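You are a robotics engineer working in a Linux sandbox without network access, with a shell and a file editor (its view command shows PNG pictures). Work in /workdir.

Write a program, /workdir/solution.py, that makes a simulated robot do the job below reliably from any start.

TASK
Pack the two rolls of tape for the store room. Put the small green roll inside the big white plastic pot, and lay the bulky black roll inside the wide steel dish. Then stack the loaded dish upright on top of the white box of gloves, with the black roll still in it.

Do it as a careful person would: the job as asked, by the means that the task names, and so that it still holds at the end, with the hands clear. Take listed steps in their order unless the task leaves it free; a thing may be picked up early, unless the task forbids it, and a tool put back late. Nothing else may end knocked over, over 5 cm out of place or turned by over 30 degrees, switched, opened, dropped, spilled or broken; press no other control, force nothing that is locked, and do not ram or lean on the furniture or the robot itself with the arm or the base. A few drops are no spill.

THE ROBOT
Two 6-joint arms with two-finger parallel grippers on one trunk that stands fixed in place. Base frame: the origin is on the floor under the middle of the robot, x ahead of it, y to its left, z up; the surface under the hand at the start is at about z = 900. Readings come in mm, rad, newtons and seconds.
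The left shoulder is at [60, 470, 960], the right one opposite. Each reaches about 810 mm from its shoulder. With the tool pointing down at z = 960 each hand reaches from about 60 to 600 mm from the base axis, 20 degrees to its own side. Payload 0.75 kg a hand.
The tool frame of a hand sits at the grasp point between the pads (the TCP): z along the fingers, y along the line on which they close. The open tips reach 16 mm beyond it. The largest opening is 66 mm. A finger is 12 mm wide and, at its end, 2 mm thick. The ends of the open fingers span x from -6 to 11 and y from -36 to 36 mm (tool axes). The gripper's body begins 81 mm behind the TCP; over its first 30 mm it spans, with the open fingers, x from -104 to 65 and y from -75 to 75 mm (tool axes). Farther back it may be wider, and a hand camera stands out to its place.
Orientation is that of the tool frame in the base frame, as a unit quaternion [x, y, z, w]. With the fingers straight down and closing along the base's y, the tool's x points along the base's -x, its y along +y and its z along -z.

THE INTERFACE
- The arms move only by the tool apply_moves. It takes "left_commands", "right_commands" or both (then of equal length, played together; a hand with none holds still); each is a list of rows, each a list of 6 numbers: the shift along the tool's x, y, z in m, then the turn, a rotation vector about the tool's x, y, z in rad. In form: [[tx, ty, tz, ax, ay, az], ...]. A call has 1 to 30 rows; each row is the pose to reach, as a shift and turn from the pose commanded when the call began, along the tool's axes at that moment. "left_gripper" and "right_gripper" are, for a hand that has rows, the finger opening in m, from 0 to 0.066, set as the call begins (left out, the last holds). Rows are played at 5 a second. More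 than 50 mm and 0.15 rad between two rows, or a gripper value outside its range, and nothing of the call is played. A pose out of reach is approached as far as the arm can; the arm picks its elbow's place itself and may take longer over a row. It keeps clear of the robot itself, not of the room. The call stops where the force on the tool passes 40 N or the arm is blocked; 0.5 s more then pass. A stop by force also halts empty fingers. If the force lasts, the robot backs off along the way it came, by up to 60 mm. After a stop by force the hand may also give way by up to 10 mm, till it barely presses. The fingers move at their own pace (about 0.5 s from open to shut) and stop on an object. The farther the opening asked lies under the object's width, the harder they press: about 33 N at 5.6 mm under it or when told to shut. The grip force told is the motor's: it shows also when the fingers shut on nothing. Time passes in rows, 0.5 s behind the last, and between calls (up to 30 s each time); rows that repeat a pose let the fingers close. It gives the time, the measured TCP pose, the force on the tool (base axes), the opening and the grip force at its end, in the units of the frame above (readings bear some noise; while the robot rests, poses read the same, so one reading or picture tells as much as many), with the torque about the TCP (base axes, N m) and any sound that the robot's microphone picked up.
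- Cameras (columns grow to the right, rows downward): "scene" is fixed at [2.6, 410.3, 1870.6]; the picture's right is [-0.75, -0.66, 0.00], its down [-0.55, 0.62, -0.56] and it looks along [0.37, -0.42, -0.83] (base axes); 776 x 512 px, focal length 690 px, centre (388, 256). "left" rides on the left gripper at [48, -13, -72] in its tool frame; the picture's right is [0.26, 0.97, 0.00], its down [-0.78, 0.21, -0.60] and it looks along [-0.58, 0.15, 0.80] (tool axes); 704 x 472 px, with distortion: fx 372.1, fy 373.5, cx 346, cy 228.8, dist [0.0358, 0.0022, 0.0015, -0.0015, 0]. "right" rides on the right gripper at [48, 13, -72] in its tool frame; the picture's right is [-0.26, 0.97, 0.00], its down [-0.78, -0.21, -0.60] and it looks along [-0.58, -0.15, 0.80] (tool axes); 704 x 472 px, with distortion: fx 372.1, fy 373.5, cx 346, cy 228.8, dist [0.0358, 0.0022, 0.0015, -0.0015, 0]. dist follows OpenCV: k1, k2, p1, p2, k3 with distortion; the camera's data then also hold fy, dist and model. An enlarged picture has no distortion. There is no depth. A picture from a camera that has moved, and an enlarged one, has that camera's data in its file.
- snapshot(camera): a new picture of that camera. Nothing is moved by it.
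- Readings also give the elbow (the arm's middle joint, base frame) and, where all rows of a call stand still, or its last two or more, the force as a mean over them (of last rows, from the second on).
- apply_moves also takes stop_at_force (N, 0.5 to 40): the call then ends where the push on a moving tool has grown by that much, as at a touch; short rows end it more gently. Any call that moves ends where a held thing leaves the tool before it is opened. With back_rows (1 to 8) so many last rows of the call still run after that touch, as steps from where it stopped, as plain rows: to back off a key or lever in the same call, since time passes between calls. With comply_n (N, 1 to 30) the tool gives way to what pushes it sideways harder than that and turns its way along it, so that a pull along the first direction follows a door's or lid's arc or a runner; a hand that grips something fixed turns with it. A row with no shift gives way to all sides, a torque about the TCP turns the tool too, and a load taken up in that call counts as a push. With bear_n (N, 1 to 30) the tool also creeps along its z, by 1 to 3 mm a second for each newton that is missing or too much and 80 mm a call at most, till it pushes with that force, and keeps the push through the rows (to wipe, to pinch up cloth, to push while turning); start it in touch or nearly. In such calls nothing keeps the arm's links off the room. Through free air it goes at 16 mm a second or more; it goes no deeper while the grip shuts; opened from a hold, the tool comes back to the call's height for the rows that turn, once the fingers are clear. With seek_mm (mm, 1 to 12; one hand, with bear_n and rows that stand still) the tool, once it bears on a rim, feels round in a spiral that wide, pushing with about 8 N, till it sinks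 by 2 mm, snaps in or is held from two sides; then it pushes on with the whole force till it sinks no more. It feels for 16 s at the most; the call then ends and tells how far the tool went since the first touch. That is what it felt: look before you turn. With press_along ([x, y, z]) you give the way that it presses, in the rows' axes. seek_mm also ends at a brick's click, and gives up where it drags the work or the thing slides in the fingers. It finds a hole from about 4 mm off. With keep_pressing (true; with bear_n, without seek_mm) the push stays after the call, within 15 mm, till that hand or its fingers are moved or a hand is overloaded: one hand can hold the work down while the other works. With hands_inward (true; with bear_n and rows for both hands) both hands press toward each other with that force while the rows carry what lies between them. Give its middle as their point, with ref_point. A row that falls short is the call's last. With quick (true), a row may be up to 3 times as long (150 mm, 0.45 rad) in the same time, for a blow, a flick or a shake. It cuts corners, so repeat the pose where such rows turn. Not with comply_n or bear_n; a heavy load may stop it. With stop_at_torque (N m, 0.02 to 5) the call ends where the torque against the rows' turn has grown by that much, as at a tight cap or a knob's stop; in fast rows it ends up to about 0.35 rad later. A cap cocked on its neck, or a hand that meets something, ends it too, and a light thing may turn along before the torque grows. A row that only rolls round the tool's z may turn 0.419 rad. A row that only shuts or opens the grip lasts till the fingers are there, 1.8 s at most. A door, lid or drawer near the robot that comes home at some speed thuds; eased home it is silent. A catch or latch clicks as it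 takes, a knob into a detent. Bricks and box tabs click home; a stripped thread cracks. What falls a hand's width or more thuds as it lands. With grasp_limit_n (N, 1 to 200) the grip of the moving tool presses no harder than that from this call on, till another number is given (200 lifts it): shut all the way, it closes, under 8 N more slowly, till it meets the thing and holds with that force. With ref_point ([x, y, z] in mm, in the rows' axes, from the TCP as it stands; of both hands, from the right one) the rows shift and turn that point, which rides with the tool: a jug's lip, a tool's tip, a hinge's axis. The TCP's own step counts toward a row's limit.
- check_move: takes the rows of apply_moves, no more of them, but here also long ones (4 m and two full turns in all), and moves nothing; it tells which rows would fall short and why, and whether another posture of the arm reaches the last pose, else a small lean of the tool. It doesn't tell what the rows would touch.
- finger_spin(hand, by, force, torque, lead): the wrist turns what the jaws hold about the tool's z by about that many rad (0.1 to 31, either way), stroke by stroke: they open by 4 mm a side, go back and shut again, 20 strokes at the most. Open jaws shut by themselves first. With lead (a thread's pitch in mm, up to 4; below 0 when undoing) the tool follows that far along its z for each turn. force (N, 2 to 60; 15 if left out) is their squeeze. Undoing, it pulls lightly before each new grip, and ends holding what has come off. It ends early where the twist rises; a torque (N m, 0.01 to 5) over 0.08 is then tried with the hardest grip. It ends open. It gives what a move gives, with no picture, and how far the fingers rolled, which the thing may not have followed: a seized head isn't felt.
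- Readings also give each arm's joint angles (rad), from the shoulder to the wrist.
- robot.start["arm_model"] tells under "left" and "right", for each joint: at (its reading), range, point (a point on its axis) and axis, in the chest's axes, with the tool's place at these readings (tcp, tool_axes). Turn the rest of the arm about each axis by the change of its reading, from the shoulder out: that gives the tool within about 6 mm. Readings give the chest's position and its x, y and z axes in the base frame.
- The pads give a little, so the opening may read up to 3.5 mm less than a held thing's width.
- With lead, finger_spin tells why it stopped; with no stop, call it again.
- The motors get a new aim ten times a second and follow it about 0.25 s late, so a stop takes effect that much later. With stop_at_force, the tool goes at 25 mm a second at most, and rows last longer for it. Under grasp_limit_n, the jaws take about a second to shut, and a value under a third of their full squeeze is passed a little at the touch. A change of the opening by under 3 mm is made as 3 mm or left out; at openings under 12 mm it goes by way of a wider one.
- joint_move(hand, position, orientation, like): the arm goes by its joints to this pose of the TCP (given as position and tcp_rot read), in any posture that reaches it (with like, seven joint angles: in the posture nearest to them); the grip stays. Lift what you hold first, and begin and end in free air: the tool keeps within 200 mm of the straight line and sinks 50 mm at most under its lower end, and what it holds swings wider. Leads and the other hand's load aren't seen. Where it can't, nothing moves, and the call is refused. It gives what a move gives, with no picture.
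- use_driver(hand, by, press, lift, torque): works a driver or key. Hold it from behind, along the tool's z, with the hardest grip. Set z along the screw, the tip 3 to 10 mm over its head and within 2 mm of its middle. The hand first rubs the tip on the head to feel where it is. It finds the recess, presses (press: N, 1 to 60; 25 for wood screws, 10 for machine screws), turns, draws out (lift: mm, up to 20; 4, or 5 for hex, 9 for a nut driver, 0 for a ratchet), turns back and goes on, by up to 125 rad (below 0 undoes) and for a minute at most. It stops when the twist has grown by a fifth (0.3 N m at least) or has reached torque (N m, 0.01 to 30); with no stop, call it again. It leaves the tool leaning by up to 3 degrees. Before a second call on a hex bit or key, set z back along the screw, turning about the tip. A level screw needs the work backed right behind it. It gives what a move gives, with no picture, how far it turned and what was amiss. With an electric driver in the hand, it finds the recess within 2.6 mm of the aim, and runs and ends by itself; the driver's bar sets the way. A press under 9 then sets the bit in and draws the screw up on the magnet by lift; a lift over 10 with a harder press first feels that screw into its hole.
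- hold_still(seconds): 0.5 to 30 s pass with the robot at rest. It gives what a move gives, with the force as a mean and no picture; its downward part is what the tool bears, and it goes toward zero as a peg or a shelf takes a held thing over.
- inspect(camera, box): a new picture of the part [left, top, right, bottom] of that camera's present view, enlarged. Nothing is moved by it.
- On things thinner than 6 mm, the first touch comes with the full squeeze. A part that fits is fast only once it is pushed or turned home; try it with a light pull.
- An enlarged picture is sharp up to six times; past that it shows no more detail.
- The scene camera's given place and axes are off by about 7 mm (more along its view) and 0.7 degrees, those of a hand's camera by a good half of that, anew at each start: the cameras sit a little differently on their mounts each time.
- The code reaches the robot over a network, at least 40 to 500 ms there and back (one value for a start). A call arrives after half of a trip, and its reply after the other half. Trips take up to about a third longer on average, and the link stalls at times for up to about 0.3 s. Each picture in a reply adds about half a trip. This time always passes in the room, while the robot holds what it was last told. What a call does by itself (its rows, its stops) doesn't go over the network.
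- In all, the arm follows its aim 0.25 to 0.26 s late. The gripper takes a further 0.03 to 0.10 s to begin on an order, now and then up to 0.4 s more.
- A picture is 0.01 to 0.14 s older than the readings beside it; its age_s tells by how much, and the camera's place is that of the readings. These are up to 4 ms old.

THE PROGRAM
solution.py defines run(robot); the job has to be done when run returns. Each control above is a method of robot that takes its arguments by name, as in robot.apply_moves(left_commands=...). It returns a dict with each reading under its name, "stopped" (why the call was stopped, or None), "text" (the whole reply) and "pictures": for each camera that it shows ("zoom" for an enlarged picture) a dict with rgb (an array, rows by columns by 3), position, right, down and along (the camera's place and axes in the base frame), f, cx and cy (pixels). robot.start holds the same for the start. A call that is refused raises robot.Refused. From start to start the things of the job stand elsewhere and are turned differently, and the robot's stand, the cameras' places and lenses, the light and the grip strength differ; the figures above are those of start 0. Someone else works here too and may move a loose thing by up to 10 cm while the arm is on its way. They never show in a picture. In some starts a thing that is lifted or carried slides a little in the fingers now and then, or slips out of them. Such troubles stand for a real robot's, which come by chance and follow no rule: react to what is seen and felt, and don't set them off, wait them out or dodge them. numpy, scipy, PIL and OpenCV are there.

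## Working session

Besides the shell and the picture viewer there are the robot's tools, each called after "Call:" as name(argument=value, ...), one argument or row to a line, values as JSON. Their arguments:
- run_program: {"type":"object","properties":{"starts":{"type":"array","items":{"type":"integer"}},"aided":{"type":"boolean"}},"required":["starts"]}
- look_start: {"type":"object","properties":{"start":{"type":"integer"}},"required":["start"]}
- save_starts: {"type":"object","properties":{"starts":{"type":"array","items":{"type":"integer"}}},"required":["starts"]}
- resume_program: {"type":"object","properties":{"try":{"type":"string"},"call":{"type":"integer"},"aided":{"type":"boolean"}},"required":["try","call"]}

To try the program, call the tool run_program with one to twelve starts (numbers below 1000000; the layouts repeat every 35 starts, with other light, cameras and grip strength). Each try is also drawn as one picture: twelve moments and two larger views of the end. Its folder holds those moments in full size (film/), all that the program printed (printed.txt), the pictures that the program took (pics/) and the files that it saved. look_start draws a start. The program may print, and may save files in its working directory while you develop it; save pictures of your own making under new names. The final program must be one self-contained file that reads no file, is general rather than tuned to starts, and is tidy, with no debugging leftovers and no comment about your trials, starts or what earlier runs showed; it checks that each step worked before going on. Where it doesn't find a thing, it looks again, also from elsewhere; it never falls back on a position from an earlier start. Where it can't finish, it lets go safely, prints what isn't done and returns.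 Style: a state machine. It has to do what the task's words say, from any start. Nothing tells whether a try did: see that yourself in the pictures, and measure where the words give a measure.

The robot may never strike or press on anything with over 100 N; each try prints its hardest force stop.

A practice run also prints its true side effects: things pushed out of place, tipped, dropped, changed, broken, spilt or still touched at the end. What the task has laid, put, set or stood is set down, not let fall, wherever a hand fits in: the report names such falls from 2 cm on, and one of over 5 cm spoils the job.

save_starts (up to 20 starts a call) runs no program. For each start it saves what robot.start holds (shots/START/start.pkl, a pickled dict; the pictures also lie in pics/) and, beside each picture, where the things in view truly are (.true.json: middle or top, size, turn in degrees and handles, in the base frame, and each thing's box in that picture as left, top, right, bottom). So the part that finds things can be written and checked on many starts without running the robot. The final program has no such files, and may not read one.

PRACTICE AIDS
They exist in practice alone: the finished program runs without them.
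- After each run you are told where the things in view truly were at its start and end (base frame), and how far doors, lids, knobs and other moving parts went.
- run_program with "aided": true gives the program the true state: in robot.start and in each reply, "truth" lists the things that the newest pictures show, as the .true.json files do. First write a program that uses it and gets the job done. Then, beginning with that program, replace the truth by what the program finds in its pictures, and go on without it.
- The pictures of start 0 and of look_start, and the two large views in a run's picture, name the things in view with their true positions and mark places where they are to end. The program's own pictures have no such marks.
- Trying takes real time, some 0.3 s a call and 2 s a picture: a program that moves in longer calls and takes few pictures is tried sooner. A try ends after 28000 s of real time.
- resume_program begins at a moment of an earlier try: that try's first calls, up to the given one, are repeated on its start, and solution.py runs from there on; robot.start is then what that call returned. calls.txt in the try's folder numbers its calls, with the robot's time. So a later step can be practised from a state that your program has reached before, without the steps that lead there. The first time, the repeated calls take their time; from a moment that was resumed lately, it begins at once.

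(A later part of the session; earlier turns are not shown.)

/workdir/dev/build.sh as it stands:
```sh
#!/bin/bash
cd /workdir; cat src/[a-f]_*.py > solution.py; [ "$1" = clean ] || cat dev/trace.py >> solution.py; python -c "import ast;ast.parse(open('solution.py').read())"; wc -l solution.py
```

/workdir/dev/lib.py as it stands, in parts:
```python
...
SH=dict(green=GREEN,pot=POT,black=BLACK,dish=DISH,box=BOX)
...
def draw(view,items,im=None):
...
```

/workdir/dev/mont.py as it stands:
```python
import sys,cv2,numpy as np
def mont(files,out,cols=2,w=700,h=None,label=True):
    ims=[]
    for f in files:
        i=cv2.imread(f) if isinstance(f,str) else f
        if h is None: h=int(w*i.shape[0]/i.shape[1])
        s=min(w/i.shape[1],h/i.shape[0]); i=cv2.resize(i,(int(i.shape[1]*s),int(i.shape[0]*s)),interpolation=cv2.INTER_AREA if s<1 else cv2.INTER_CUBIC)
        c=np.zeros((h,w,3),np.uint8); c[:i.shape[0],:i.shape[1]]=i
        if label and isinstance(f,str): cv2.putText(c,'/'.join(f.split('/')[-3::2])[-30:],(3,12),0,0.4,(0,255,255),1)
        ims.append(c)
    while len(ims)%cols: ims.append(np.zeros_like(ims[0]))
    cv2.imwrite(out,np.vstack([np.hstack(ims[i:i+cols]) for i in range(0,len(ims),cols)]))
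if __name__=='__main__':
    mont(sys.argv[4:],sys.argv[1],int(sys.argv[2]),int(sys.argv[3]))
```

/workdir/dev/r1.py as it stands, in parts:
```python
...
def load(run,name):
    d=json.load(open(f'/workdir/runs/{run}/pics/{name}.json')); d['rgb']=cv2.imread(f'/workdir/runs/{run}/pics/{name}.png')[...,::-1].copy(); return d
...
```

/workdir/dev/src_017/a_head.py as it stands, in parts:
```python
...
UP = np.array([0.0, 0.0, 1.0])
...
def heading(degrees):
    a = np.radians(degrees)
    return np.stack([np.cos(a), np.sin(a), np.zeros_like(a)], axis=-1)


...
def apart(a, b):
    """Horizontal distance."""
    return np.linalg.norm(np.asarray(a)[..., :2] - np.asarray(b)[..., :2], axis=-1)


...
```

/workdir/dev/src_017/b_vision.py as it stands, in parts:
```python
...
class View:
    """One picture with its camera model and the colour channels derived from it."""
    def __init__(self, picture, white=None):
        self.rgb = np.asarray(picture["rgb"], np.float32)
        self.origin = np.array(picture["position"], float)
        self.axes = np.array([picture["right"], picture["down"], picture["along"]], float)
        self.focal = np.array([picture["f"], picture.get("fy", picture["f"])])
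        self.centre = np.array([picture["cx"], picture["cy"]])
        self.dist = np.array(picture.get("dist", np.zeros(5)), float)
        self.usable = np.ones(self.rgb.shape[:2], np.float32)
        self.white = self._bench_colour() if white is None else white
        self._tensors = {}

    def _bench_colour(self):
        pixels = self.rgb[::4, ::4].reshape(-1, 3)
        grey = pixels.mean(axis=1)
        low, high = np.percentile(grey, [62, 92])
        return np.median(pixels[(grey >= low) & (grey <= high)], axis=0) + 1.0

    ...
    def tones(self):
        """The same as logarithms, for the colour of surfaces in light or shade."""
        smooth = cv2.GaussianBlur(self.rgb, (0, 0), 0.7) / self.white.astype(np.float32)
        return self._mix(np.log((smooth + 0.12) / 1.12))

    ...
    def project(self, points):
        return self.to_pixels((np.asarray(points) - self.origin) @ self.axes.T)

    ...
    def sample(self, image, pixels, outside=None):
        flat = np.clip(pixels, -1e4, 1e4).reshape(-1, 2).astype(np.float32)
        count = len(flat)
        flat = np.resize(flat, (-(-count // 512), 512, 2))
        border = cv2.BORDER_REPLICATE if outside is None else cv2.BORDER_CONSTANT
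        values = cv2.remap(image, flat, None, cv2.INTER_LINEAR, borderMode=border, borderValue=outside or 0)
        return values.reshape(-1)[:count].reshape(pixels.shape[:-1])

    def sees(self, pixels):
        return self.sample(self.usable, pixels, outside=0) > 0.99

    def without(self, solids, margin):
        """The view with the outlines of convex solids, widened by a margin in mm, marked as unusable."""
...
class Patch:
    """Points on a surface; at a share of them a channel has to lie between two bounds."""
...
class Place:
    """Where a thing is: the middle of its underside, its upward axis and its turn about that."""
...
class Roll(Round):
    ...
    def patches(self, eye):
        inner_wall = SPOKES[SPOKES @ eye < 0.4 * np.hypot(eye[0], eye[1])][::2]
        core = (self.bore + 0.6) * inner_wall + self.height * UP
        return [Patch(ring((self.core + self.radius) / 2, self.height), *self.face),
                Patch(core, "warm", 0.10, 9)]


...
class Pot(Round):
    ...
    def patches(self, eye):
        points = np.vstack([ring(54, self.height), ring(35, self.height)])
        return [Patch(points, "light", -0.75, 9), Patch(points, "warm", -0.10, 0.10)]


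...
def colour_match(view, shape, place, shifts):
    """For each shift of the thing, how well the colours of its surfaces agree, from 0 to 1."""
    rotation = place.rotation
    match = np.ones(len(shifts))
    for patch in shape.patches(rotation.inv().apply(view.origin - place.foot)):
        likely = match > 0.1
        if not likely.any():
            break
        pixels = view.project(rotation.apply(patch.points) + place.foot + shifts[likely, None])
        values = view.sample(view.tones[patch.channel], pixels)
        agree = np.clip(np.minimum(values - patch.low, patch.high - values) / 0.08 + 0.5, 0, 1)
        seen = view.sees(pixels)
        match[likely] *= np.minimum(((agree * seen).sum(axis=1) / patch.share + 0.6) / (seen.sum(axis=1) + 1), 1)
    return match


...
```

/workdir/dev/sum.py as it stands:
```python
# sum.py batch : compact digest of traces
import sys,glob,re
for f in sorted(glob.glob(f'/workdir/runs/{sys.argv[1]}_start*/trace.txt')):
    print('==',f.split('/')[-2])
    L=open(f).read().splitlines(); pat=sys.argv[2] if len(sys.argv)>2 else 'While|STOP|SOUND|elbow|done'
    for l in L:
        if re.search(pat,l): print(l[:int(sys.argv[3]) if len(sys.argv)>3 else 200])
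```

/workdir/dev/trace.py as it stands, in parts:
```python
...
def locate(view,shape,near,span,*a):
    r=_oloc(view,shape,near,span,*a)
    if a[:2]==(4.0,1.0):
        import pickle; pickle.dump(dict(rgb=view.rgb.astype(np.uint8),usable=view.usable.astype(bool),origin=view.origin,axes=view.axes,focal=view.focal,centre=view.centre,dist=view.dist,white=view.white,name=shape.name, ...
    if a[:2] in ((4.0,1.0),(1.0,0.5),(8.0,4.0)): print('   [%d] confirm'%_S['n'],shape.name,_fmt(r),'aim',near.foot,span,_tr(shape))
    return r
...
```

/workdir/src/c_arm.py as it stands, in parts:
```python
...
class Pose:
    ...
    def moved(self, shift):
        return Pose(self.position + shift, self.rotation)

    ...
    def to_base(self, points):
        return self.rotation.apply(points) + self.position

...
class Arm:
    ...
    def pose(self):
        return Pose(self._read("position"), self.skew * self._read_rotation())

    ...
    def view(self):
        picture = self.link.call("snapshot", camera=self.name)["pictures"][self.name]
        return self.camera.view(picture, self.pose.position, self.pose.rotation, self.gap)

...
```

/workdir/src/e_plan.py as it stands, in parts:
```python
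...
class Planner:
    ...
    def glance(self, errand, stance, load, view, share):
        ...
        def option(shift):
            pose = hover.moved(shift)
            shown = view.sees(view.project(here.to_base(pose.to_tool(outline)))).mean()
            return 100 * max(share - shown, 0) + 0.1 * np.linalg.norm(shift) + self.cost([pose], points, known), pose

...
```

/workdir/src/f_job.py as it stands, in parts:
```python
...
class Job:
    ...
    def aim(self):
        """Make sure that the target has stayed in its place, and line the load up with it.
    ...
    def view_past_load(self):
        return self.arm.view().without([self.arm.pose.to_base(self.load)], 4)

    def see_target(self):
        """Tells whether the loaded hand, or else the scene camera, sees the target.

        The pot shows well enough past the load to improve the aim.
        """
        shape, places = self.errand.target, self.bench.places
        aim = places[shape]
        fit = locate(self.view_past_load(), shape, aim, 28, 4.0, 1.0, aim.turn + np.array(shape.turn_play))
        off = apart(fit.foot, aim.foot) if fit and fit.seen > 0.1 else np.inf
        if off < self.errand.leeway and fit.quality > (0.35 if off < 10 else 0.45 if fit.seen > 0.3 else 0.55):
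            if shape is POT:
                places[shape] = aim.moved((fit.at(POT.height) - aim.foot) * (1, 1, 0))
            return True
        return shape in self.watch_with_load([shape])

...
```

Call:
run_program(
  starts=[51,41,64,68,57,60],
  aided=true,
)

```text
start 51: the program ran to its end; ended at 309 s after 200 calls; force stops 0; side effects: none; picture: runs/018_start51/film.png
truly, at the start (base frame, mm): insulating tape middle [464.0, 148.0, 909.0], turned -167.0 degrees; waste water pot middle [334.0, 199.0, 965.0], turned 114.0 degrees; duct tape middle [352.0, -282.0, 924.0], turned -91.0 degrees; parts dish top [361.0, -22.0, 914.0], turned -134.0 degrees; steel parts dish middle [361.0, -22.0, 921.0], turned -134.0 degrees; box of nitrile gloves middle [590.0, 20.0, 933.0], turned -90.0 degrees; absolute filter middle [595.0, -410.0, 950.0], turned -86.0 degrees; coarse filter middle [615.0, -505.0, 950.0], turned -99.0 degrees; weighing dish middle [580.0, 565.0, 912.0], turned -90.0 degrees; beaker middle [600.0, 350.0, 947.0], turned -90.0 degrees; salt pot middle [620.0, 460.0, 930.0], turned -90.0 degrees; clogged filter middle [620.0, -320.0, 950.0], turned -77.0 degrees; spare jar middle [480.0, 800.0, 939.0], turned -90.0 degrees; memory card middle [580.0, -230.0, 902.0], turned -78.0 degrees
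truly, at the end (base frame, mm): insulating tape middle [322.0, 194.0, 913.0], turned 176.0 degrees; waste water pot middle [336.0, 199.0, 965.0], turned 115.0 degrees; duct tape middle [583.0, 33.0, 1004.0], turned -78.0 degrees; parts dish top [581.0, 34.0, 980.0], turned -149.0 degrees; steel parts dish middle [581.0, 34.0, 987.0], turned -149.0 degrees; box of nitrile gloves middle [590.0, 20.0, 933.0], turned -90.0 degrees; weighing dish middle [580.0, 565.0, 912.0], turned -90.0 degrees; beaker middle [600.0, 350.0, 947.0], turned -90.0 degrees; salt pot middle [620.0, 460.0, 930.0], turned -90.0 degrees; absolute filter middle [595.0, -410.0, 950.0], turned -86.0 degrees; coarse filter middle [615.0, -505.0, 950.0], turned -99.0 degrees; clogged filter middle [620.0, -320.0, 950.0], turned -77.0 degrees
truly, parts that move: generator switch turns from -12 (shut) to 12 (open) degrees: -12 at the start, -12 to -12 on the way, -12 at the end; generator head turns from 0 (shut) to 100 (open) degrees: -0 at the start, -0 to -0 on the way, -0 at the end; cleaner spray trigger turns from 0 (shut) to 20 (open) degrees: -0 at the start, -0 to -0 on the way, -0 at the end; top drawer slides from 0 (shut) to 475 (open) mm: 0 at the start, 0 to 0 on the way, 0 at the end; second drawer slides from 0 (shut) to 475 (open) mm: 0 at the start, 0 to 0 on the way, 0 at the end; fan switch turns from -12 (shut) to 12 (open) degrees: -12 at the start, -12 to -12 on the way, -12 at the end
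All done.

start 41: the program ran to its end; ended at 302 s after 184 calls; force stops 0; side effects: none; picture: runs/018_start41/film.png
truly, at the start (base frame, mm): insulating tape middle [453.0, 320.0, 909.0], turned -52.0 degrees; waste water pot middle [347.0, 104.0, 965.0], turned 5.0 degrees; duct tape middle [362.0, -282.0, 924.0], turned -35.0 degrees; parts dish top [305.0, -68.0, 914.0], turned -8.0 degrees; steel parts dish middle [305.0, -68.0, 921.0], turned -8.0 degrees; box of nitrile gloves middle [568.0, 85.0, 933.0], turned -83.0 degrees; absolute filter middle [545.0, -410.0, 950.0], turned -86.0 degrees; coarse filter middle [565.0, -505.0, 950.0], turned -99.0 degrees; weighing dish middle [530.0, 565.0, 912.0], turned -90.0 degrees; beaker middle [550.0, 350.0, 947.0], turned -90.0 degrees; salt pot middle [570.0, 460.0, 930.0], turned -90.0 degrees; clogged filter middle [570.0, -320.0, 950.0], turned -77.0 degrees; spare jar middle [430.0, 800.0, 939.0], turned -90.0 degrees; memory card middle [530.0, -230.0, 902.0], turned -78.0 degrees; stirring spoon middle [590.0, 710.0, 907.0], turned -83.0 degrees
truly, at the end (base frame, mm): insulating tape middle [347.0, 120.0, 913.0], turned -84.0 degrees; waste water pot middle [347.0, 104.0, 965.0], turned 5.0 degrees; duct tape middle [560.0, 79.0, 1004.0], turned -21.0 degrees; parts dish top [558.0, 82.0, 980.0], turned -17.0 degrees; steel parts dish middle [558.0, 82.0, 987.0], turned -17.0 degrees; box of nitrile gloves middle [566.0, 84.0, 933.0], turned -83.0 degrees; absolute filter middle [545.0, -410.0, 950.0], turned -86.0 degrees; coarse filter middle [565.0, -505.0, 950.0], turned -99.0 degrees; weighing dish middle [530.0, 565.0, 912.0], turned -90.0 degrees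; beaker middle [550.0, 350.0, 947.0], turned -90.0 degrees; salt pot middle [570.0, 460.0, 930.0], turned -90.0 degrees; clogged filter middle [570.0, -320.0, 950.0], turned -77.0 degrees; memory card middle [530.0, -230.0, 902.0], turned -78.0 degrees; stirring spoon middle [590.0, 710.0, 907.0], turned -83.0 degrees
truly, parts that move: cleaner spray trigger turns from 0 (shut) to 20 (open) degrees: -0 at the start, -0 to -0 on the way, -0 at the end; lab balance tare button slides from 0 (shut) to 2 (open) mm: -0 at the start, -0 to -0 on the way, -0 at the end; generator switch turns from -12 (shut) to 12 (open) degrees: -12 at the start, -12 to -12 on the way, -12 at the end; generator head turns from 0 (shut) to 100 (open) degrees: -0 at the start, -0 to -0 on the way, -0 at the end; top drawer slides from 0 (shut) to 475 (open) mm: 0 at the start, 0 to 0 on the way, 0 at the end; fan speed dial turns from -120 (shut) to 120 (open) degrees: -120 at the start, -120 to -120 on the way, -120 at the end; second drawer slides from 0 (shut) to 475 (open) mm: 0 at the start, 0 to 0 on the way, 0 at the end
All done.

start 64: the program ran to its end; ended at 291 s after 173 calls; force stops 0; side effects: none; picture: runs/018_start64/film.png
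truly, at the start (base frame, mm): insulating tape middle [509.0, 252.0, 909.0], turned 24.0 degrees; waste water pot middle [346.0, 197.0, 965.0], turned 134.0 degrees; duct tape middle [394.0, -181.0, 924.0], turned -87.0 degrees; parts dish top [402.0, -6.0, 914.0], turned 175.0 degrees; steel parts dish middle [402.0, -6.0, 921.0], turned 175.0 degrees; box of nitrile gloves middle [568.0, 0.0, 933.0], turned -90.0 degrees; beaker middle [600.0, 400.0, 947.0], turned -90.0 degrees; absolute filter middle [595.0, -360.0, 950.0], turned -86.0 degrees; coarse filter middle [615.0, -455.0, 950.0], turned -99.0 degrees; salt pot middle [620.0, 510.0, 930.0], turned -90.0 degrees; weighing dish middle [580.0, 615.0, 912.0], turned -90.0 degrees; clogged filter middle [620.0, -270.0, 950.0], turned -77.0 degrees
truly, at the end (base frame, mm): insulating tape middle [335.0, 186.0, 913.0], turned -20.0 degrees; waste water pot middle [346.0, 197.0, 965.0], turned 134.0 degrees; duct tape middle [560.0, 11.0, 1004.0], turned -106.0 degrees; parts dish top [557.0, 14.0, 980.0], turned 161.0 degrees; steel parts dish middle [557.0, 14.0, 987.0], turned 161.0 degrees; box of nitrile gloves middle [568.0, 0.0, 933.0], turned -90.0 degrees; beaker middle [600.0, 400.0, 947.0], turned -90.0 degrees; coarse filter middle [615.0, -455.0, 950.0], turned -99.0 degrees; absolute filter middle [595.0, -360.0, 950.0], turned -86.0 degrees; salt pot middle [620.0, 510.0, 930.0], turned -90.0 degrees; weighing dish middle [580.0, 615.0, 912.0], turned -90.0 degrees; clogged filter middle [620.0, -270.0, 950.0], turned -77.0 degrees
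truly, parts that move: generator switch turns from -12 (shut) to 12 (open) degrees: -12 at the start, -12 to -12 on the way, -12 at the end; generator head turns from 0 (shut) to 100 (open) degrees: -0 at the start, -0 to -0 on the way, -0 at the end; cleaner spray trigger turns from 0 (shut) to 20 (open) degrees: -0 at the start, -0 to -0 on the way, -0 at the end; top drawer slides from 0 (shut) to 475 (open) mm: 0 at the start, 0 to 0 on the way, 0 at the end; fan speed dial turns from -120 (shut) to 120 (open) degrees: -120 at the start, -120 to -120 on the way, -120 at the end; second drawer slides from 0 (shut) to 475 (open) mm: 0 at the start, 0 to 0 on the way, 0 at the end; fan switch turns from -12 (shut) to 12 (open) degrees: -12 at the start, -12 to -12 on the way, -12 at the end
While laying the black roll inside the dish: the black roll is no longer under the hand.
All done.

start 68: the program ran to its end; ended at 221 s after 170 calls; force stops 0; side effects: none; picture: runs/018_start68/film.png
truly, at the start (base frame, mm): insulating tape middle [480.0, 319.0, 909.0], turned 99.0 degrees; waste water pot middle [428.0, 196.0, 965.0], turned -13.0 degrees; duct tape middle [392.0, -236.0, 924.0], turned -159.0 degrees; parts dish top [395.0, 20.0, 914.0], turned -2.0 degrees; steel parts dish middle [395.0, 20.0, 921.0], turned -2.0 degrees; box of nitrile gloves middle [590.0, 70.0, 933.0], turned -90.0 degrees; beaker middle [600.0, 400.0, 947.0], turned -90.0 degrees; absolute filter middle [595.0, -360.0, 950.0], turned -86.0 degrees; coarse filter middle [615.0, -455.0, 950.0], turned -99.0 degrees; salt pot middle [620.0, 510.0, 930.0], turned -90.0 degrees; weighing dish middle [580.0, 615.0, 912.0], turned -90.0 degrees;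 clogged filter middle [620.0, -270.0, 950.0], turned -77.0 degrees
truly, at the end (base frame, mm): insulating tape middle [433.0, 185.0, 913.0], turned 40.0 degrees; waste water pot middle [428.0, 196.0, 965.0], turned -13.0 degrees; duct tape middle [595.0, 85.0, 1004.0], turned -126.0 degrees; parts dish top [594.0, 81.0, 980.0], turned 7.0 degrees; steel parts dish middle [594.0, 81.0, 987.0], turned 7.0 degrees; box of nitrile gloves middle [588.0, 71.0, 933.0], turned -90.0 degrees; coarse filter middle [615.0, -455.0, 950.0], turned -99.0 degrees; absolute filter middle [595.0, -360.0, 950.0], turned -86.0 degrees; clogged filter middle [620.0, -270.0, 950.0], turned -77.0 degrees
truly, parts that move: generator switch turns from -12 (shut) to 12 (open) degrees: -12 at the start, -12 to -12 on the way, -12 at the end; generator head turns from 0 (shut) to 100 (open) degrees: -0 at the start, -0 to -0 on the way, -0 at the end; top drawer slides from 0 (shut) to 475 (open) mm: 0 at the start, 0 to 0 on the way, 0 at the end; fan switch turns from -12 (shut) to 12 (open) degrees: -12 at the start, -12 to -12 on the way, -12 at the end; fan speed dial turns from -120 (shut) to 120 (open) degrees: -120 at the start, -120 to -120 on the way, -120 at the end; second drawer slides from 0 (shut) to 475 (open) mm: 0 at the start, 0 to 0 on the way, 0 at the end
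All done.

start 57: the program ran to its end; ended at 381 s after 242 calls; force stops 0; side effects: none; picture: runs/018_start57/film.png
truly, at the start (base frame, mm): insulating tape middle [549.0, 310.0, 909.0], turned -9.0 degrees; waste water pot middle [417.0, 169.0, 965.0], turned 167.0 degrees; duct tape middle [438.0, -355.0, 924.0], turned 17.0 degrees; parts dish top [406.0, -19.0, 914.0], turned 111.0 degrees; steel parts dish middle [406.0, -19.0, 921.0], turned 111.0 degrees; box of nitrile gloves middle [590.0, 70.0, 933.0], turned -90.0 degrees; beaker middle [600.0, 400.0, 947.0], turned -90.0 degrees; absolute filter middle [595.0, -360.0, 950.0], turned -86.0 degrees; coarse filter middle [615.0, -455.0, 950.0], turned -99.0 degrees; salt pot middle [620.0, 510.0, 930.0], turned -90.0 degrees; weighing dish middle [580.0, 615.0, 912.0], turned -90.0 degrees; clogged filter middle [620.0, -270.0, 950.0], turned -77.0 degrees
truly, at the end (base frame, mm): insulating tape middle [418.0, 154.0, 913.0], turned -37.0 degrees; waste water pot middle [417.0, 169.0, 965.0], turned 167.0 degrees; duct tape middle [591.0, 73.0, 1004.0], turned 39.0 degrees; parts dish top [593.0, 76.0, 980.0], turned 101.0 degrees; steel parts dish middle [593.0, 76.0, 987.0], turned 101.0 degrees; box of nitrile gloves middle [591.0, 70.0, 933.0], turned -90.0 degrees; coarse filter middle [615.0, -455.0, 950.0], turned -99.0 degrees; absolute filter middle [595.0, -360.0, 950.0], turned -86.0 degrees; clogged filter middle [620.0, -270.0, 950.0], turned -77.0 degrees
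truly, parts that move: generator switch turns from -12 (shut) to 12 (open) degrees: -12 at the start, -12 to -12 on the way, -12 at the end; generator head turns from 0 (shut) to 100 (open) degrees: -0 at the start, -0 to -0 on the way, -0 at the end; top drawer slides from 0 (shut) to 475 (open) mm: 0 at the start, 0 to 0 on the way, 0 at the end; fan switch turns from -12 (shut) to 12 (open) degrees: -12 at the start, -12 to -12 on the way, -12 at the end; fan speed dial turns from -120 (shut) to 120 (open) degrees: -120 at the start, -120 to -120 on the way, -120 at the end; second drawer slides from 0 (shut) to 475 (open) mm: 0 at the start, 0 to 0 on the way, 0 at the end
While putting the green roll inside the pot: the green roll is no longer under the hand.
While stacking the loaded dish on the box of gloves: the box of gloves is not seen under the hand.
All done.

start 60: the program ran to its end; ended at 238 s after 179 calls; force stops 0; side effects: none; picture: runs/018_start60/film.png
truly, at the start (base frame, mm): insulating tape middle [642.0, 291.0, 909.0], turned -143.0 degrees; waste water pot middle [417.0, 314.0, 965.0], turned 105.0 degrees; duct tape middle [418.0, -268.0, 924.0], turned -52.0 degrees; parts dish top [372.0, 46.0, 914.0], turned 105.0 degrees; steel parts dish middle [372.0, 46.0, 921.0], turned 105.0 degrees; box of nitrile gloves middle [581.0, 112.0, 933.0], turned -96.0 degrees; coarse filter middle [615.0, -405.0, 950.0], turned -99.0 degrees; absolute filter middle [595.0, -310.0, 950.0], turned -86.0 degrees
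truly, at the end (base frame, mm): insulating tape middle [423.0, 326.0, 913.0], turned -154.0 degrees; waste water pot middle [416.0, 314.0, 965.0], turned 104.0 degrees; duct tape middle [577.0, 111.0, 1004.0], turned -4.0 degrees; parts dish top [575.0, 114.0, 980.0], turned 119.0 degrees; steel parts dish middle [575.0, 114.0, 987.0], turned 119.0 degrees; box of nitrile gloves middle [580.0, 112.0, 933.0], turned -95.0 degrees; beaker middle [600.0, 450.0, 947.0], turned -90.0 degrees; coarse filter middle [615.0, -405.0, 950.0], turned -99.0 degrees; absolute filter middle [595.0, -310.0, 950.0], turned -86.0 degrees; salt pot middle [620.0, 560.0, 930.0], turned -90.0 degrees; weighing dish middle [580.0, 665.0, 912.0], turned -90.0 degrees
truly, parts that move: generator switch turns from -12 (shut) to 12 (open) degrees: -12 at the start, -12 to -12 on the way, -12 at the end; generator head turns from 0 (shut) to 100 (open) degrees: -0 at the start, -0 to -0 on the way, -0 at the end; top drawer slides from 0 (shut) to 475 (open) mm: 0 at the start, 0 to 0 on the way, 0 at the end; fan speed dial turns from -120 (shut) to 120 (open) degrees: -120 at the start, -120 to -120 on the way, -120 at the end; fan switch turns from -12 (shut) to 12 (open) degrees: -12 at the start, -12 to -12 on the way, -12 at the end; second drawer slides from 0 (shut) to 475 (open) mm: 0 at the start, 0 to 0 on the way, 0 at the end
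All done.
```

```bash
cd /workdir; cat /tmp/p2.out; python dev/sum.py 018 'confirm (pot|dish|box).* 28 |glance' 130 | sed 's/tilt[0-9.]* //; s/TRUE.*//' ; sed -n '/PREVIEW dish/,$p' runs/018_start57/trace.txt | cut -c1-200 | head -32
```

```text
3 dish [ 20. -83.   0.] dish [ 375. -148.  900.] [540.  70. 900.] left 13 Stance(azimuth=90, side=-1, pitch=24) 120 n26 k29 s7
5 green roll [-18.  91.   0.] green roll [621. 261. 900.] [306. 145. 900.] left 174 Stance(azimuth=285, side=1, pitch=36) 270 n38 k17 s20
5 pot [58. 80.  0.] green roll [639. 170. 900.] [364. 225. 900.] left 85 Stance(azimuth=255, side=-1, pitch=-46) 270 n29 k15 s20
7 dish [ 26. -51.   0.] dish [ 383. -130.  900.] [540.  70. 900.] left 15 Stance(azimuth=105, side=-1, pitch=12) 105 n24 k30 s5
8 box of gloves [ 31. -78.   0.] dish [416.  56. 900.] [671.  -8. 900.] right 140 Stance(azimuth=195, side=1, pitch=-46) 165 n26 k41 s1
8 box of gloves [60. 30.  0.] dish [416.  56. 900.] [700. 100. 900.] left 95 Stance(azimuth=240, side=-1, pitch=-46) 210 n28 k41 s8
15 dish [31. 61.  0.] dish [344. -23. 900.] [540.  20. 900.] left 21 Stance(azimuth=210, side=-1, pitch=-36) 195 n20 k8 s20
16 green roll [-55. -47.   0.] green roll [409. 101. 900.] [334. 199. 900.] left 46 Stance(azimuth=0, side=1, pitch=0) 0 n20 k9 s16
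17 green roll [-62.  56.   0.] green roll [547. 325. 900.] [444. 296. 900.] left 82 Stance(azimuth=120, side=-1, pitch=-12) 165 n18 k13 s19
19 dish [55. 59.  0.] dish [392. -31. 900.] [540. -30. 900.] right 10 Stance(azimuth=270, side=1, pitch=24) 255 n16 k9 s20
24 pot [54. 36.  0.] green roll [564. 261. 900.] [450. 280. 900.] left 222 Stance(azimuth=0, side=-1, pitch=24) 345 n23 k-8 s15
29 black roll [-53.  47.   0.] black roll [ 341. -134.  900.] [402.  -6. 900.] right 8 Stance(azimuth=285, side=1, pitch=24) 285 n14 k9 s21
end
== 018_start41
   glance [21.7 12.5  0. ]
   [31] confirm pot [346.1 108.2 901.4] q0.83 s0.34 aim [345.6 101.6 899.1] 28  
   glance [-65.   37.5   0. ]
   [92] confirm dish [308.4 -62.3 900.6] q1.00 s0.25 aim [305.2 -64.6 897.8] 28  
   glance [ 0. 75. 30.]
   [148] confirm box of gloves [565.5  99.4 894.9] q0.17 s0.12 aim [566.2  87.1 894.8] 28  
== 018_start51
   glance [-43.3  25.    0. ]
   [42] confirm pot [338.9 196.1 896.8] q0.54 s0.32 aim [335.3 203.  898.5] 28  
   glance [ 43.3 -25.    0. ]
   [96] confirm dish [360.  -20.  903.8] q0.79 s0.17 aim [362.9 -19.  902.1] 28  
   glance [-50.   0.  30.]
   [165] confirm box of gloves [587.5  18.5 896.5] q0.86 s0.23 aim [587.3  17.1 894.2] 28  
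== 018_start57
   glance [12.5 21.7  0. ]
   [46] confirm pot [416.5 168.8 901.2] q0.47 s0.52 aim [418.3 170.  900.4] 28  
   glance [ 52.5 -90.9  30. ]
   [95] confirm dish [407.  -24.1 902. ] q0.89 s0.26 aim [410.  -23.2 901.3] 28  
   glance [-25.   0.   0.]
   [144] confirm box of gloves [593.5  78.8 895. ] q0.32 s0.20 aim [582.9  68.6 897.2] 28  
   glance [-25.   0.   0.]
   [150] confirm box of gloves [594.1  78.7 895.6] q0.15 s0.14 aim [582.9  68.6 897.2] 28  
   glance [-65.  -37.5  30. ]
   [209] confirm box of gloves [590.5  68.9 902.6] q0.92 s0.37 aim [591.6  74.  897.6] 28  
== 018_start60
   glance [-12.5  21.7  30. ]
   [31] confirm pot [414.3 316.1 901.3] q0.89 s0.25 aim [415.5 316.9 902. ] 28  
   glance [ 37.5 -65.    0. ]
   [83] confirm dish [374.8  46.4 901.3] q0.90 s0.19 aim [374.2  49.8 902.3] 28  
   glance [-21.7 -12.5  30. ]
   [141] confirm box of gloves [582.8 115.8 897.1] q0.55 s0.27 aim [581.7 117.3 896. ] 28  
== 018_start64
   glance [-12.5  21.7   0. ]
   [29] confirm pot [348.6 196.  901.6] q0.29 s0.36 aim [342.5 201.1 901. ] 28  
   glance [-21.7  12.5   0. ]
   [95] confirm dish [401.2  -4.4 900.6] q0.97 s0.21 aim [401.2   1.9 902.1] 28  
   glance [ 0. 50. 30.]
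   [144] confirm box of gloves [569.7 -14.5 899. ] q0.34 s0.29 aim [566.    7.7 895. ] 28  
== 018_start68
   glance [-43.3 -25.    0. ]
   [29] confirm pot [429.2 198.4 900.4] q0.50 s0.40 aim [423.2 203.4 897.7] 28  
   glance [-90.9  52.5   0. ]
   [80] confirm dish [398.8  20.2 902.5] q0.78 s0.44 aim [397.   17.3 898.4] 28  
   glance [-25.   43.3  30. ]
   [133] confirm box of gloves [590.   74.6 896.9] q0.88 s0.25 aim [598.4  78.7 895.5] 28  
[117] t198 PREVIEW dish left 
   [119] hand box of gloves [590.3  72.1 901.4] tilt2.5 q0.86 s0.77 near [592.9  65.4 900. ]  TRUE [590.0, 70.0] z900.0 t0
   [120] search box of gloves none
   shift [-7.5  2.1  0. ]
[120] t204 PICK dish left 
   [123] hand black roll [392.1 -26.  918.4] tilt4.3 q0.98 s1.00 near [397.7 -22.7 912.6]  TRUE [401.0, -20.0] z914.0 t0
   [123] confirm dish [394.  -24.6 904.6] tilt4.2 q0.90 s0.53 aim [391.2 -26.4 904.4] 8  TRUE [404.0, -18.0] z900.0 t0
   [126] hand black roll [403.2 -17.3 914.3] tilt0.4 q1.00 s0.85 near [404.3 -20.6 915.2]  TRUE [401.0, -20.0] z914.0 t0
   [126] confirm dish [406.4 -15.5 901. ] tilt0.3 q0.91 s0.26 aim [406.  -15.6 900.3] 4  TRUE [404.0, -18.0] z900.0 t0
   [130] last black roll [403.5 -16.5 914. ] tilt0.0 q1.00 s0.60 d [0.5 0.3 0.2]
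   feel False 960:2.9/4 951:1.0/5 940:-0.2/5 933:-0.5/5 xy [-0.5  1.7]
   gap 2.4 grip 33 [353.1  32.1 929.8]
   hold gap 2.4 [351.9  34.8 942.6]  TRUE [407.0, -12.0] z908.0 t3  TRUE [590.0, 70.0] z900.0 t0
[138] t239 CARRY dish left Stance(azimuth=135, side=-1, pitch=12)
   glance [-25.   0.   0.]
   hold gap 2.4 [ 529.9  152.1 1057.8]  TRUE [553.0, 85.0] z1020.0 t8  TRUE [590.0, 70.0] z900.0 t0
[143] t247 AIM dish left 
   [144] confirm box of gloves [593.5  78.8 895. ] tilt0.2 q0.32 s0.20 aim [582.9  68.6 897.2] 28  TRUE [590.0, 70.0] z900.0 t0
   [146] zoom box of gloves [607.   16.8 900. ] tilt0.0 q0.29 s0.25
   [146] search box of gloves none
   glance [-25.   0.   0.]
   hold gap 2.4 [ 531.   155.6 1025.6]  TRUE [553.0, 88.0] z988.0 t7  TRUE [590.0, 70.0] z900.0 t0
   [150] confirm box of gloves [594.1  78.7 895.6] tilt0.2 q0.15 s0.14 aim [582.9  68.6 897.2] 28  TRUE [590.0, 70.0] z900.0 t0
   [151] search box of gloves none
While stacking the loaded dish on the box of gloves: the box of gloves is not seen under the hand.
[151] t254 RECOVER dish left 
[152] t262 PUT_BACK dish left 
   hold gap 2.4 [338.   18.3 989.3]  TRUE [403.0, -13.0] z953.0 t7  TRUE [590.0, 70.0] z900.0 t0
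   feel True 963:3.5/1(942,t7) 959:1.2/0(935,t6) 955:1.0/2(931,t6) 951:0.3/2(926,t6) 947:-0.5/3(921,t6) 943:-0.1/2(918,t6) 939:-0.5/1(913,t6) 935:-0.5/2(909,t6) 931:0.7/2(907,t6) 927:2.0/2(904,t6) 923
   gap 15.6 grip 0 [344.4  15.  927.9]
[178] t289 SURVEY dish left 
   scene black roll [407.7 -25.2 900. ] tilt0.0 q0.82 s1.00  TRUE [407.0, -16.0] z914.0 t0
```

```bash
cd /workdir; cat > dev/c1.py <<'E'
import sys; sys.path.insert(0,'/workdir/dev')
from lib import *
BYNAME={s.name:s for s in SH.values()}
def getc(f):
    d=pickle.load(open(f,'rb'))
    v=View(dict(rgb=d['rgb'],position=d['origin'],right=d['axes'][0],down=d['axes'][1],along=d['axes'][2],f=d['focal'][0],fy=d['focal'][1],cx=d['centre'][0],cy=d['centre'][1],dist=d['dist']),d['white'])
    v.usable=d['usable'].astype(np.float32)
    return v,BYNAME[d['name']],Place(d['foot'],UP,d['turn'])
if __name__=='__main__':
    ims=[]
    for a in sys.argv[1:]:
        run,n=a.split(':'); v,sh,aim=getc(f'runs/{run}/confirm{n}.pkl')
        f=locate(v,sh,aim,28,4.0,1.0,aim.turn+np.array(sh.turn_play))
        print(a,f.foot-aim.foot,f.turn-aim.turn,'q%.2f s%.2f'%(f.quality,f.seen),'colour %.2f'%colour_match(v,sh,f,np.zeros((1,3)))[0],v.white)
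        ims.append(draw(v,[(sh,aim,(0,255,0)),(sh,f,(0,0,255))]))
    mont(ims,'view/a.png',2,704)
E
python dev/c1.py 018_start41:148 018_start57:144 018_start64:144 018_start64:29
```

```text
018_start41:148 [-0.7 12.3  0. ] 0.21954502056900083 q0.17 s0.12 colour 0.36 [104.  96.  88.]
018_start57:144 [10.7 10.2 -2.2] -1.7725654903488817 q0.32 s0.20 colour 0.48 [119. 124. 123.]
018_start64:144 [  3.7 -22.3   4. ] 0.4109239896637291 q0.34 s0.29 colour 0.36 [121. 125. 125.]
018_start64:29 [ 6.1 -5.   0.6] 9.506702494372318e-09 q0.29 s0.36 colour 0.67 [155. 157. 145.]
```

View /workdir/view/a.png

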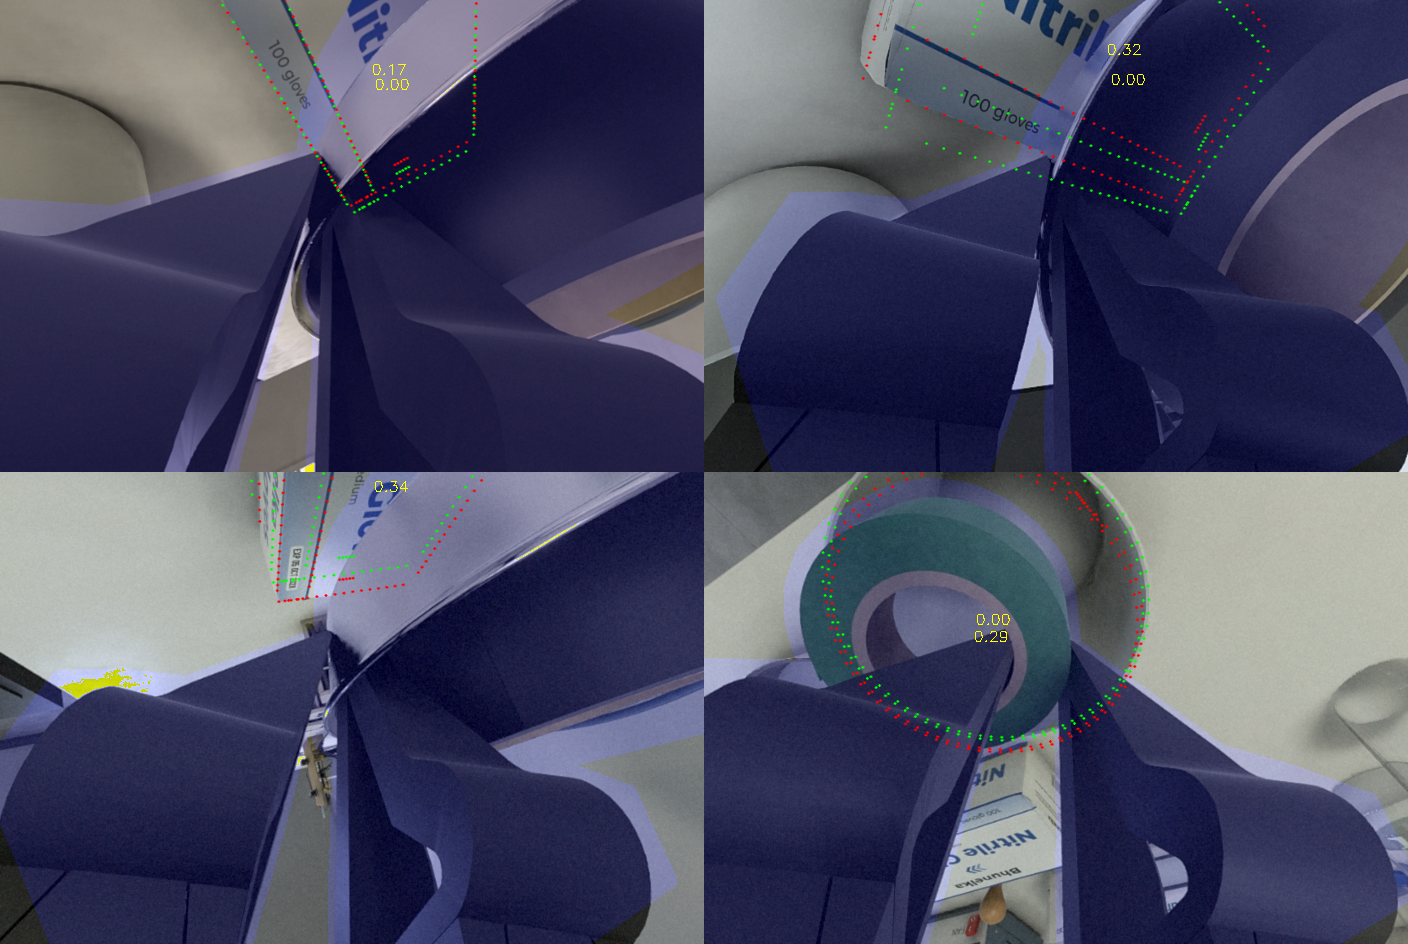

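```bash
cd /workdir; cat > dev/c2.py <<'E'
import sys; sys.path.insert(0,'/workdir/dev')
from c1 import *
import lib
rng=np.random.default_rng(0)
def parts(v,sh,f):
    rot=f.rotation;out=[]
    for p in sh.patches(rot.inv().apply(v.origin-f.foot)):
        px=v.project(rot.apply(p.points)+f.foot);val=v.sample(v.tones[p.channel],px);seen=v.sees(px)
        ag=np.clip(np.minimum(val-p.low,p.high-val)/0.08+0.5,0,1)
        out.append('%s%.2f(%d:%s)'%(p.channel[0],min(((ag*seen).sum()/p.share+.6)/(seen.sum()+1),1),seen.sum(),'%.2f'%np.median(val[seen]) if seen.any() else ''))
    return ' '.join(out)
for f in sorted(glob.glob('runs/0*/confirm*.pkl')):
    v,sh,aim=getc(f)
    fit=locate(v,sh,aim,28,4.0,1.0,aim.turn+np.array(sh.turn_play))
    if not fit: print(f,'none');continue
    c=colour_match(v,sh,fit,np.zeros((1,3)))[0]
    print(f[5:-4].replace('confirm',''),sh.name[:3],'off%2.0f q%.2f s%.2f edge%.2f'%(apart(fit.foot,aim.foot),fit.quality,fit.seen,fit.quality/c),parts(v,sh,fit))
E
python dev/c2.py
```

```text
018_start41/148 box off12 q0.17 s0.12 edge0.47 w1.00(3:-0.25) w0.60(0:) w1.00(2:-0.03) l1.00(2:0.06) w0.60(0:)
018_start41/31 pot off 7 q0.83 s0.34 edge0.83 l1.00(10:-0.38) w1.00(10:0.00)
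018_start41/92 dis off 4 q1.00 s0.25 edge1.00 l1.00(6:-0.89) w1.00(6:0.04)
018_start51/165 box off 1 q0.86 s0.23 edge0.86 w1.00(2:-0.23) w1.00(6:-1.08) w1.00(12:-0.03) l1.00(12:0.30) w1.00(4:-0.03)
018_start51/42 pot off 8 q0.54 s0.32 edge0.64 l0.85(13:-0.63) w1.00(13:-0.00)
018_start51/96 dis off 3 q0.79 s0.17 edge0.80 l0.98(4:-0.13) w1.00(4:-0.02)
018_start57/144 box off15 q0.32 s0.20 edge0.66 w0.97(4:-0.21) w1.00(4:-1.11) w1.00(5:-0.04) l0.83(5:-0.23) w0.60(0:)
018_start57/150 box off15 q0.15 s0.14 edge0.40 w0.87(4:-0.18) w1.00(2:-1.01) w1.00(3:-0.04) l0.73(3:-0.32) w0.60(0:)
018_start57/209 box off 5 q0.92 s0.37 edge0.92 w1.00(4:-0.25) w1.00(9:-1.22) w1.00(19:-0.02) l1.00(19:0.41) w1.00(4:-0.02)
018_start57/46 pot off 2 q0.47 s0.52 edge0.87 l0.53(10:-0.81) w1.00(10:-0.00)
018_start57/95 dis off 3 q0.89 s0.26 edge0.89 l1.00(6:-0.72) w1.00(6:-0.00)
018_start60/141 box off 2 q0.55 s0.27 edge0.64 w1.00(4:-0.21) w1.00(9:-1.09) w1.00(12:-0.02) l1.00(12:0.14) w0.86(1:-0.02)
018_start60/31 pot off 1 q0.89 s0.25 edge0.89 l1.00(18:-0.25) w1.00(18:-0.02)
018_start60/83 dis off 3 q0.90 s0.19 edge0.90 l1.00(5:-0.80) w1.00(5:0.03)
018_start64/144 box off23 q0.34 s0.29 edge0.94 w1.00(7:-0.21) w0.60(0:) w1.00(2:-0.04) l1.00(2:-0.07) w0.60(0:)
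018_start64/29 pot off 8 q0.29 s0.36 edge0.43 l0.67(7:-0.73) w1.00(7:-0.06)
018_start64/95 dis off 6 q0.97 s0.21 edge0.97 l1.00(7:-0.82) w1.00(7:0.09)
018_start68/133 box off 9 q0.88 s0.25 edge0.88 w1.00(4:-0.22) w1.00(6:-0.33) w1.00(11:-0.01) l1.00(11:-0.10) w1.00(4:-0.00)
018_start68/29 pot off 8 q0.50 s0.40 edge0.58 l0.86(7:-0.68) w1.00(7:-0.01)
018_start68/80 dis off 3 q0.78 s0.44 edge0.83 l0.95(10:-0.45) w1.00(10:-0.01)
```

```bash
cd /workdir; cat > /tmp/e.py <<'E'
import sys; sys.path.insert(0,'/workdir/dev'); from sub import *
sub(V,'''        self.white = self._bench_colour() if white is None else white
''','''        self.white = self._bench_colour() if white is None else white
        self.credit_for_hidden = 0.6
''')
sub(V,'''        match[likely] *= np.minimum(((agree * seen).sum(axis=1) / patch.share + 0.6) / (seen.sum(axis=1) + 1), 1)''',
'''        agreeing = (agree * seen).sum(axis=1) / patch.share + view.credit_for_hidden
        match[likely] *= np.minimum(agreeing / (seen.sum(axis=1) + 1), 1)''')
sub(V,'Patch(points, "light", -0.75, 9), Patch(points, "warm", -0.10, 0.10)','Patch(points, "light", -0.9, 9), Patch(points, "warm", -0.10, 0.10)')
E
python /tmp/e.py; cat > dev/c3.py <<'E'
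import sys; sys.path.insert(0,'/workdir/dev')
from c1 import *
rng=np.random.default_rng(0)
R={}
for f in sorted(glob.glob('runs/0*/confirm*.pkl')):
    v,sh,aim=getc(f); v.credit_for_hidden=float(sys.argv[1])
    out=[]
    for k in range(13):
        a=aim.moved((k>0)*rng.uniform(50,95)*heading(rng.uniform(0,360)))
        fit=locate(v,sh,a,28,4.0,1.0,aim.turn+np.array(sh.turn_play))
        if k==0: head='off%2.0f q%.2f s%.2f |'%(apart(fit.foot,a.foot),fit.quality,fit.seen) if fit else 'none'
        elif fit and fit.quality>.3 and fit.seen>.1 and apart(fit.foot,aim.foot)>20: out.append('%.0f/%.2f/%.2f'%(apart(fit.foot,a.foot),fit.quality,fit.seen))
    print(f[5:-4].replace('confirm',''),sh.name[:3],head,' '.join(out))
E
python dev/c3.py 0.9
```

```text
018_start41/148 box off16 q0.40 s0.12 | 
018_start41/31 pot off 7 q0.83 s0.34 | 33/0.31/0.56 45/0.33/0.24 42/0.32/0.35 49/0.41/0.20 38/0.40/0.32
018_start41/92 dis off 4 q1.00 s0.25 | 30/0.31/0.31 38/0.32/0.18
018_start51/165 box off 1 q0.86 s0.23 | 24/0.37/0.16 21/0.36/0.17 24/0.33/0.26
018_start51/42 pot off 5 q0.81 s0.32 | 37/0.38/0.20 33/0.32/0.34 16/0.31/0.17 26/0.30/0.28 33/0.48/0.19 22/0.36/0.19
018_start51/96 dis off 3 q0.80 s0.17 | 28/0.40/0.20 30/0.44/0.26 36/0.35/0.19 22/0.34/0.26 34/0.62/0.22 29/0.36/0.26
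018_start57/144 box off15 q0.52 s0.20 | 28/0.38/0.21 8/0.31/0.22
018_start57/150 box off15 q0.27 s0.14 | 
018_start57/209 box off 5 q0.92 s0.37 | 24/0.32/0.15 15/0.43/0.21 36/0.42/0.46 30/0.58/0.39
018_start57/46 pot off 2 q0.55 s0.51 | 33/0.37/0.28 36/0.41/0.22 29/0.46/0.25 41/0.47/0.27 31/0.33/0.36 20/0.41/0.28 33/0.31/0.14 18/0.37/0.28
018_start57/95 dis off 3 q0.89 s0.26 | 
018_start60/141 box off 2 q0.64 s0.27 | 
018_start60/31 pot off 1 q0.89 s0.25 | 35/0.45/0.20 29/0.36/0.17 36/0.40/0.53 33/0.36/0.24 31/0.32/0.19 24/0.42/0.22 25/0.46/0.19 34/0.39/0.53
018_start60/83 dis off 3 q0.90 s0.19 | 30/0.35/0.23 42/0.32/0.31 40/0.34/0.26
018_start64/144 box off23 q0.76 s0.29 | 37/0.33/0.14 38/0.76/0.29 31/0.63/0.38 35/0.33/0.14 24/0.39/0.16
018_start64/29 pot off 1 q0.59 s0.27 | 26/0.31/0.13 30/0.34/0.52 30/0.34/0.12 27/0.37/0.45 32/0.35/0.16 18/0.50/0.16 32/0.39/0.26 22/0.44/0.16
018_start64/95 dis off 6 q0.97 s0.21 | 33/0.49/0.26
018_start68/133 box off 9 q0.88 s0.25 | 37/0.37/0.30
018_start68/29 pot off 8 q0.58 s0.40 | 31/0.32/0.34 30/0.45/0.20 21/0.38/0.21 30/0.39/0.21 27/0.31/0.21
018_start68/80 dis off 3 q0.80 s0.44 | 29/0.34/0.43 31/0.38/0.20 18/0.41/0.25 28/0.36/0.22 28/0.35/0.30 28/0.33/0.37
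```

```bash
cd /workdir; cat > /tmp/e.py <<'E'
import sys; sys.path.insert(0,'/workdir/dev'); from sub import *
sub(J,'''        return self.arm.view().without([self.arm.pose.to_base(self.load)], 4)
''','''        view = self.arm.view().without([self.arm.pose.to_base(self.load)], 4)
        view.credit_for_hidden = 0.9
        return view
''')
sub(J,"fit.quality > (0.35 if off < 10 else 0.45 if fit.seen > 0.3 else 0.55)","fit.quality > (0.38 if off < 15 else 0.53)")
sub(P,"100 * max(share - shown, 0)","140 * max(share - shown, 0)")
E
python /tmp/e.py; dev/build.sh
```

```text
1855 solution.py
```

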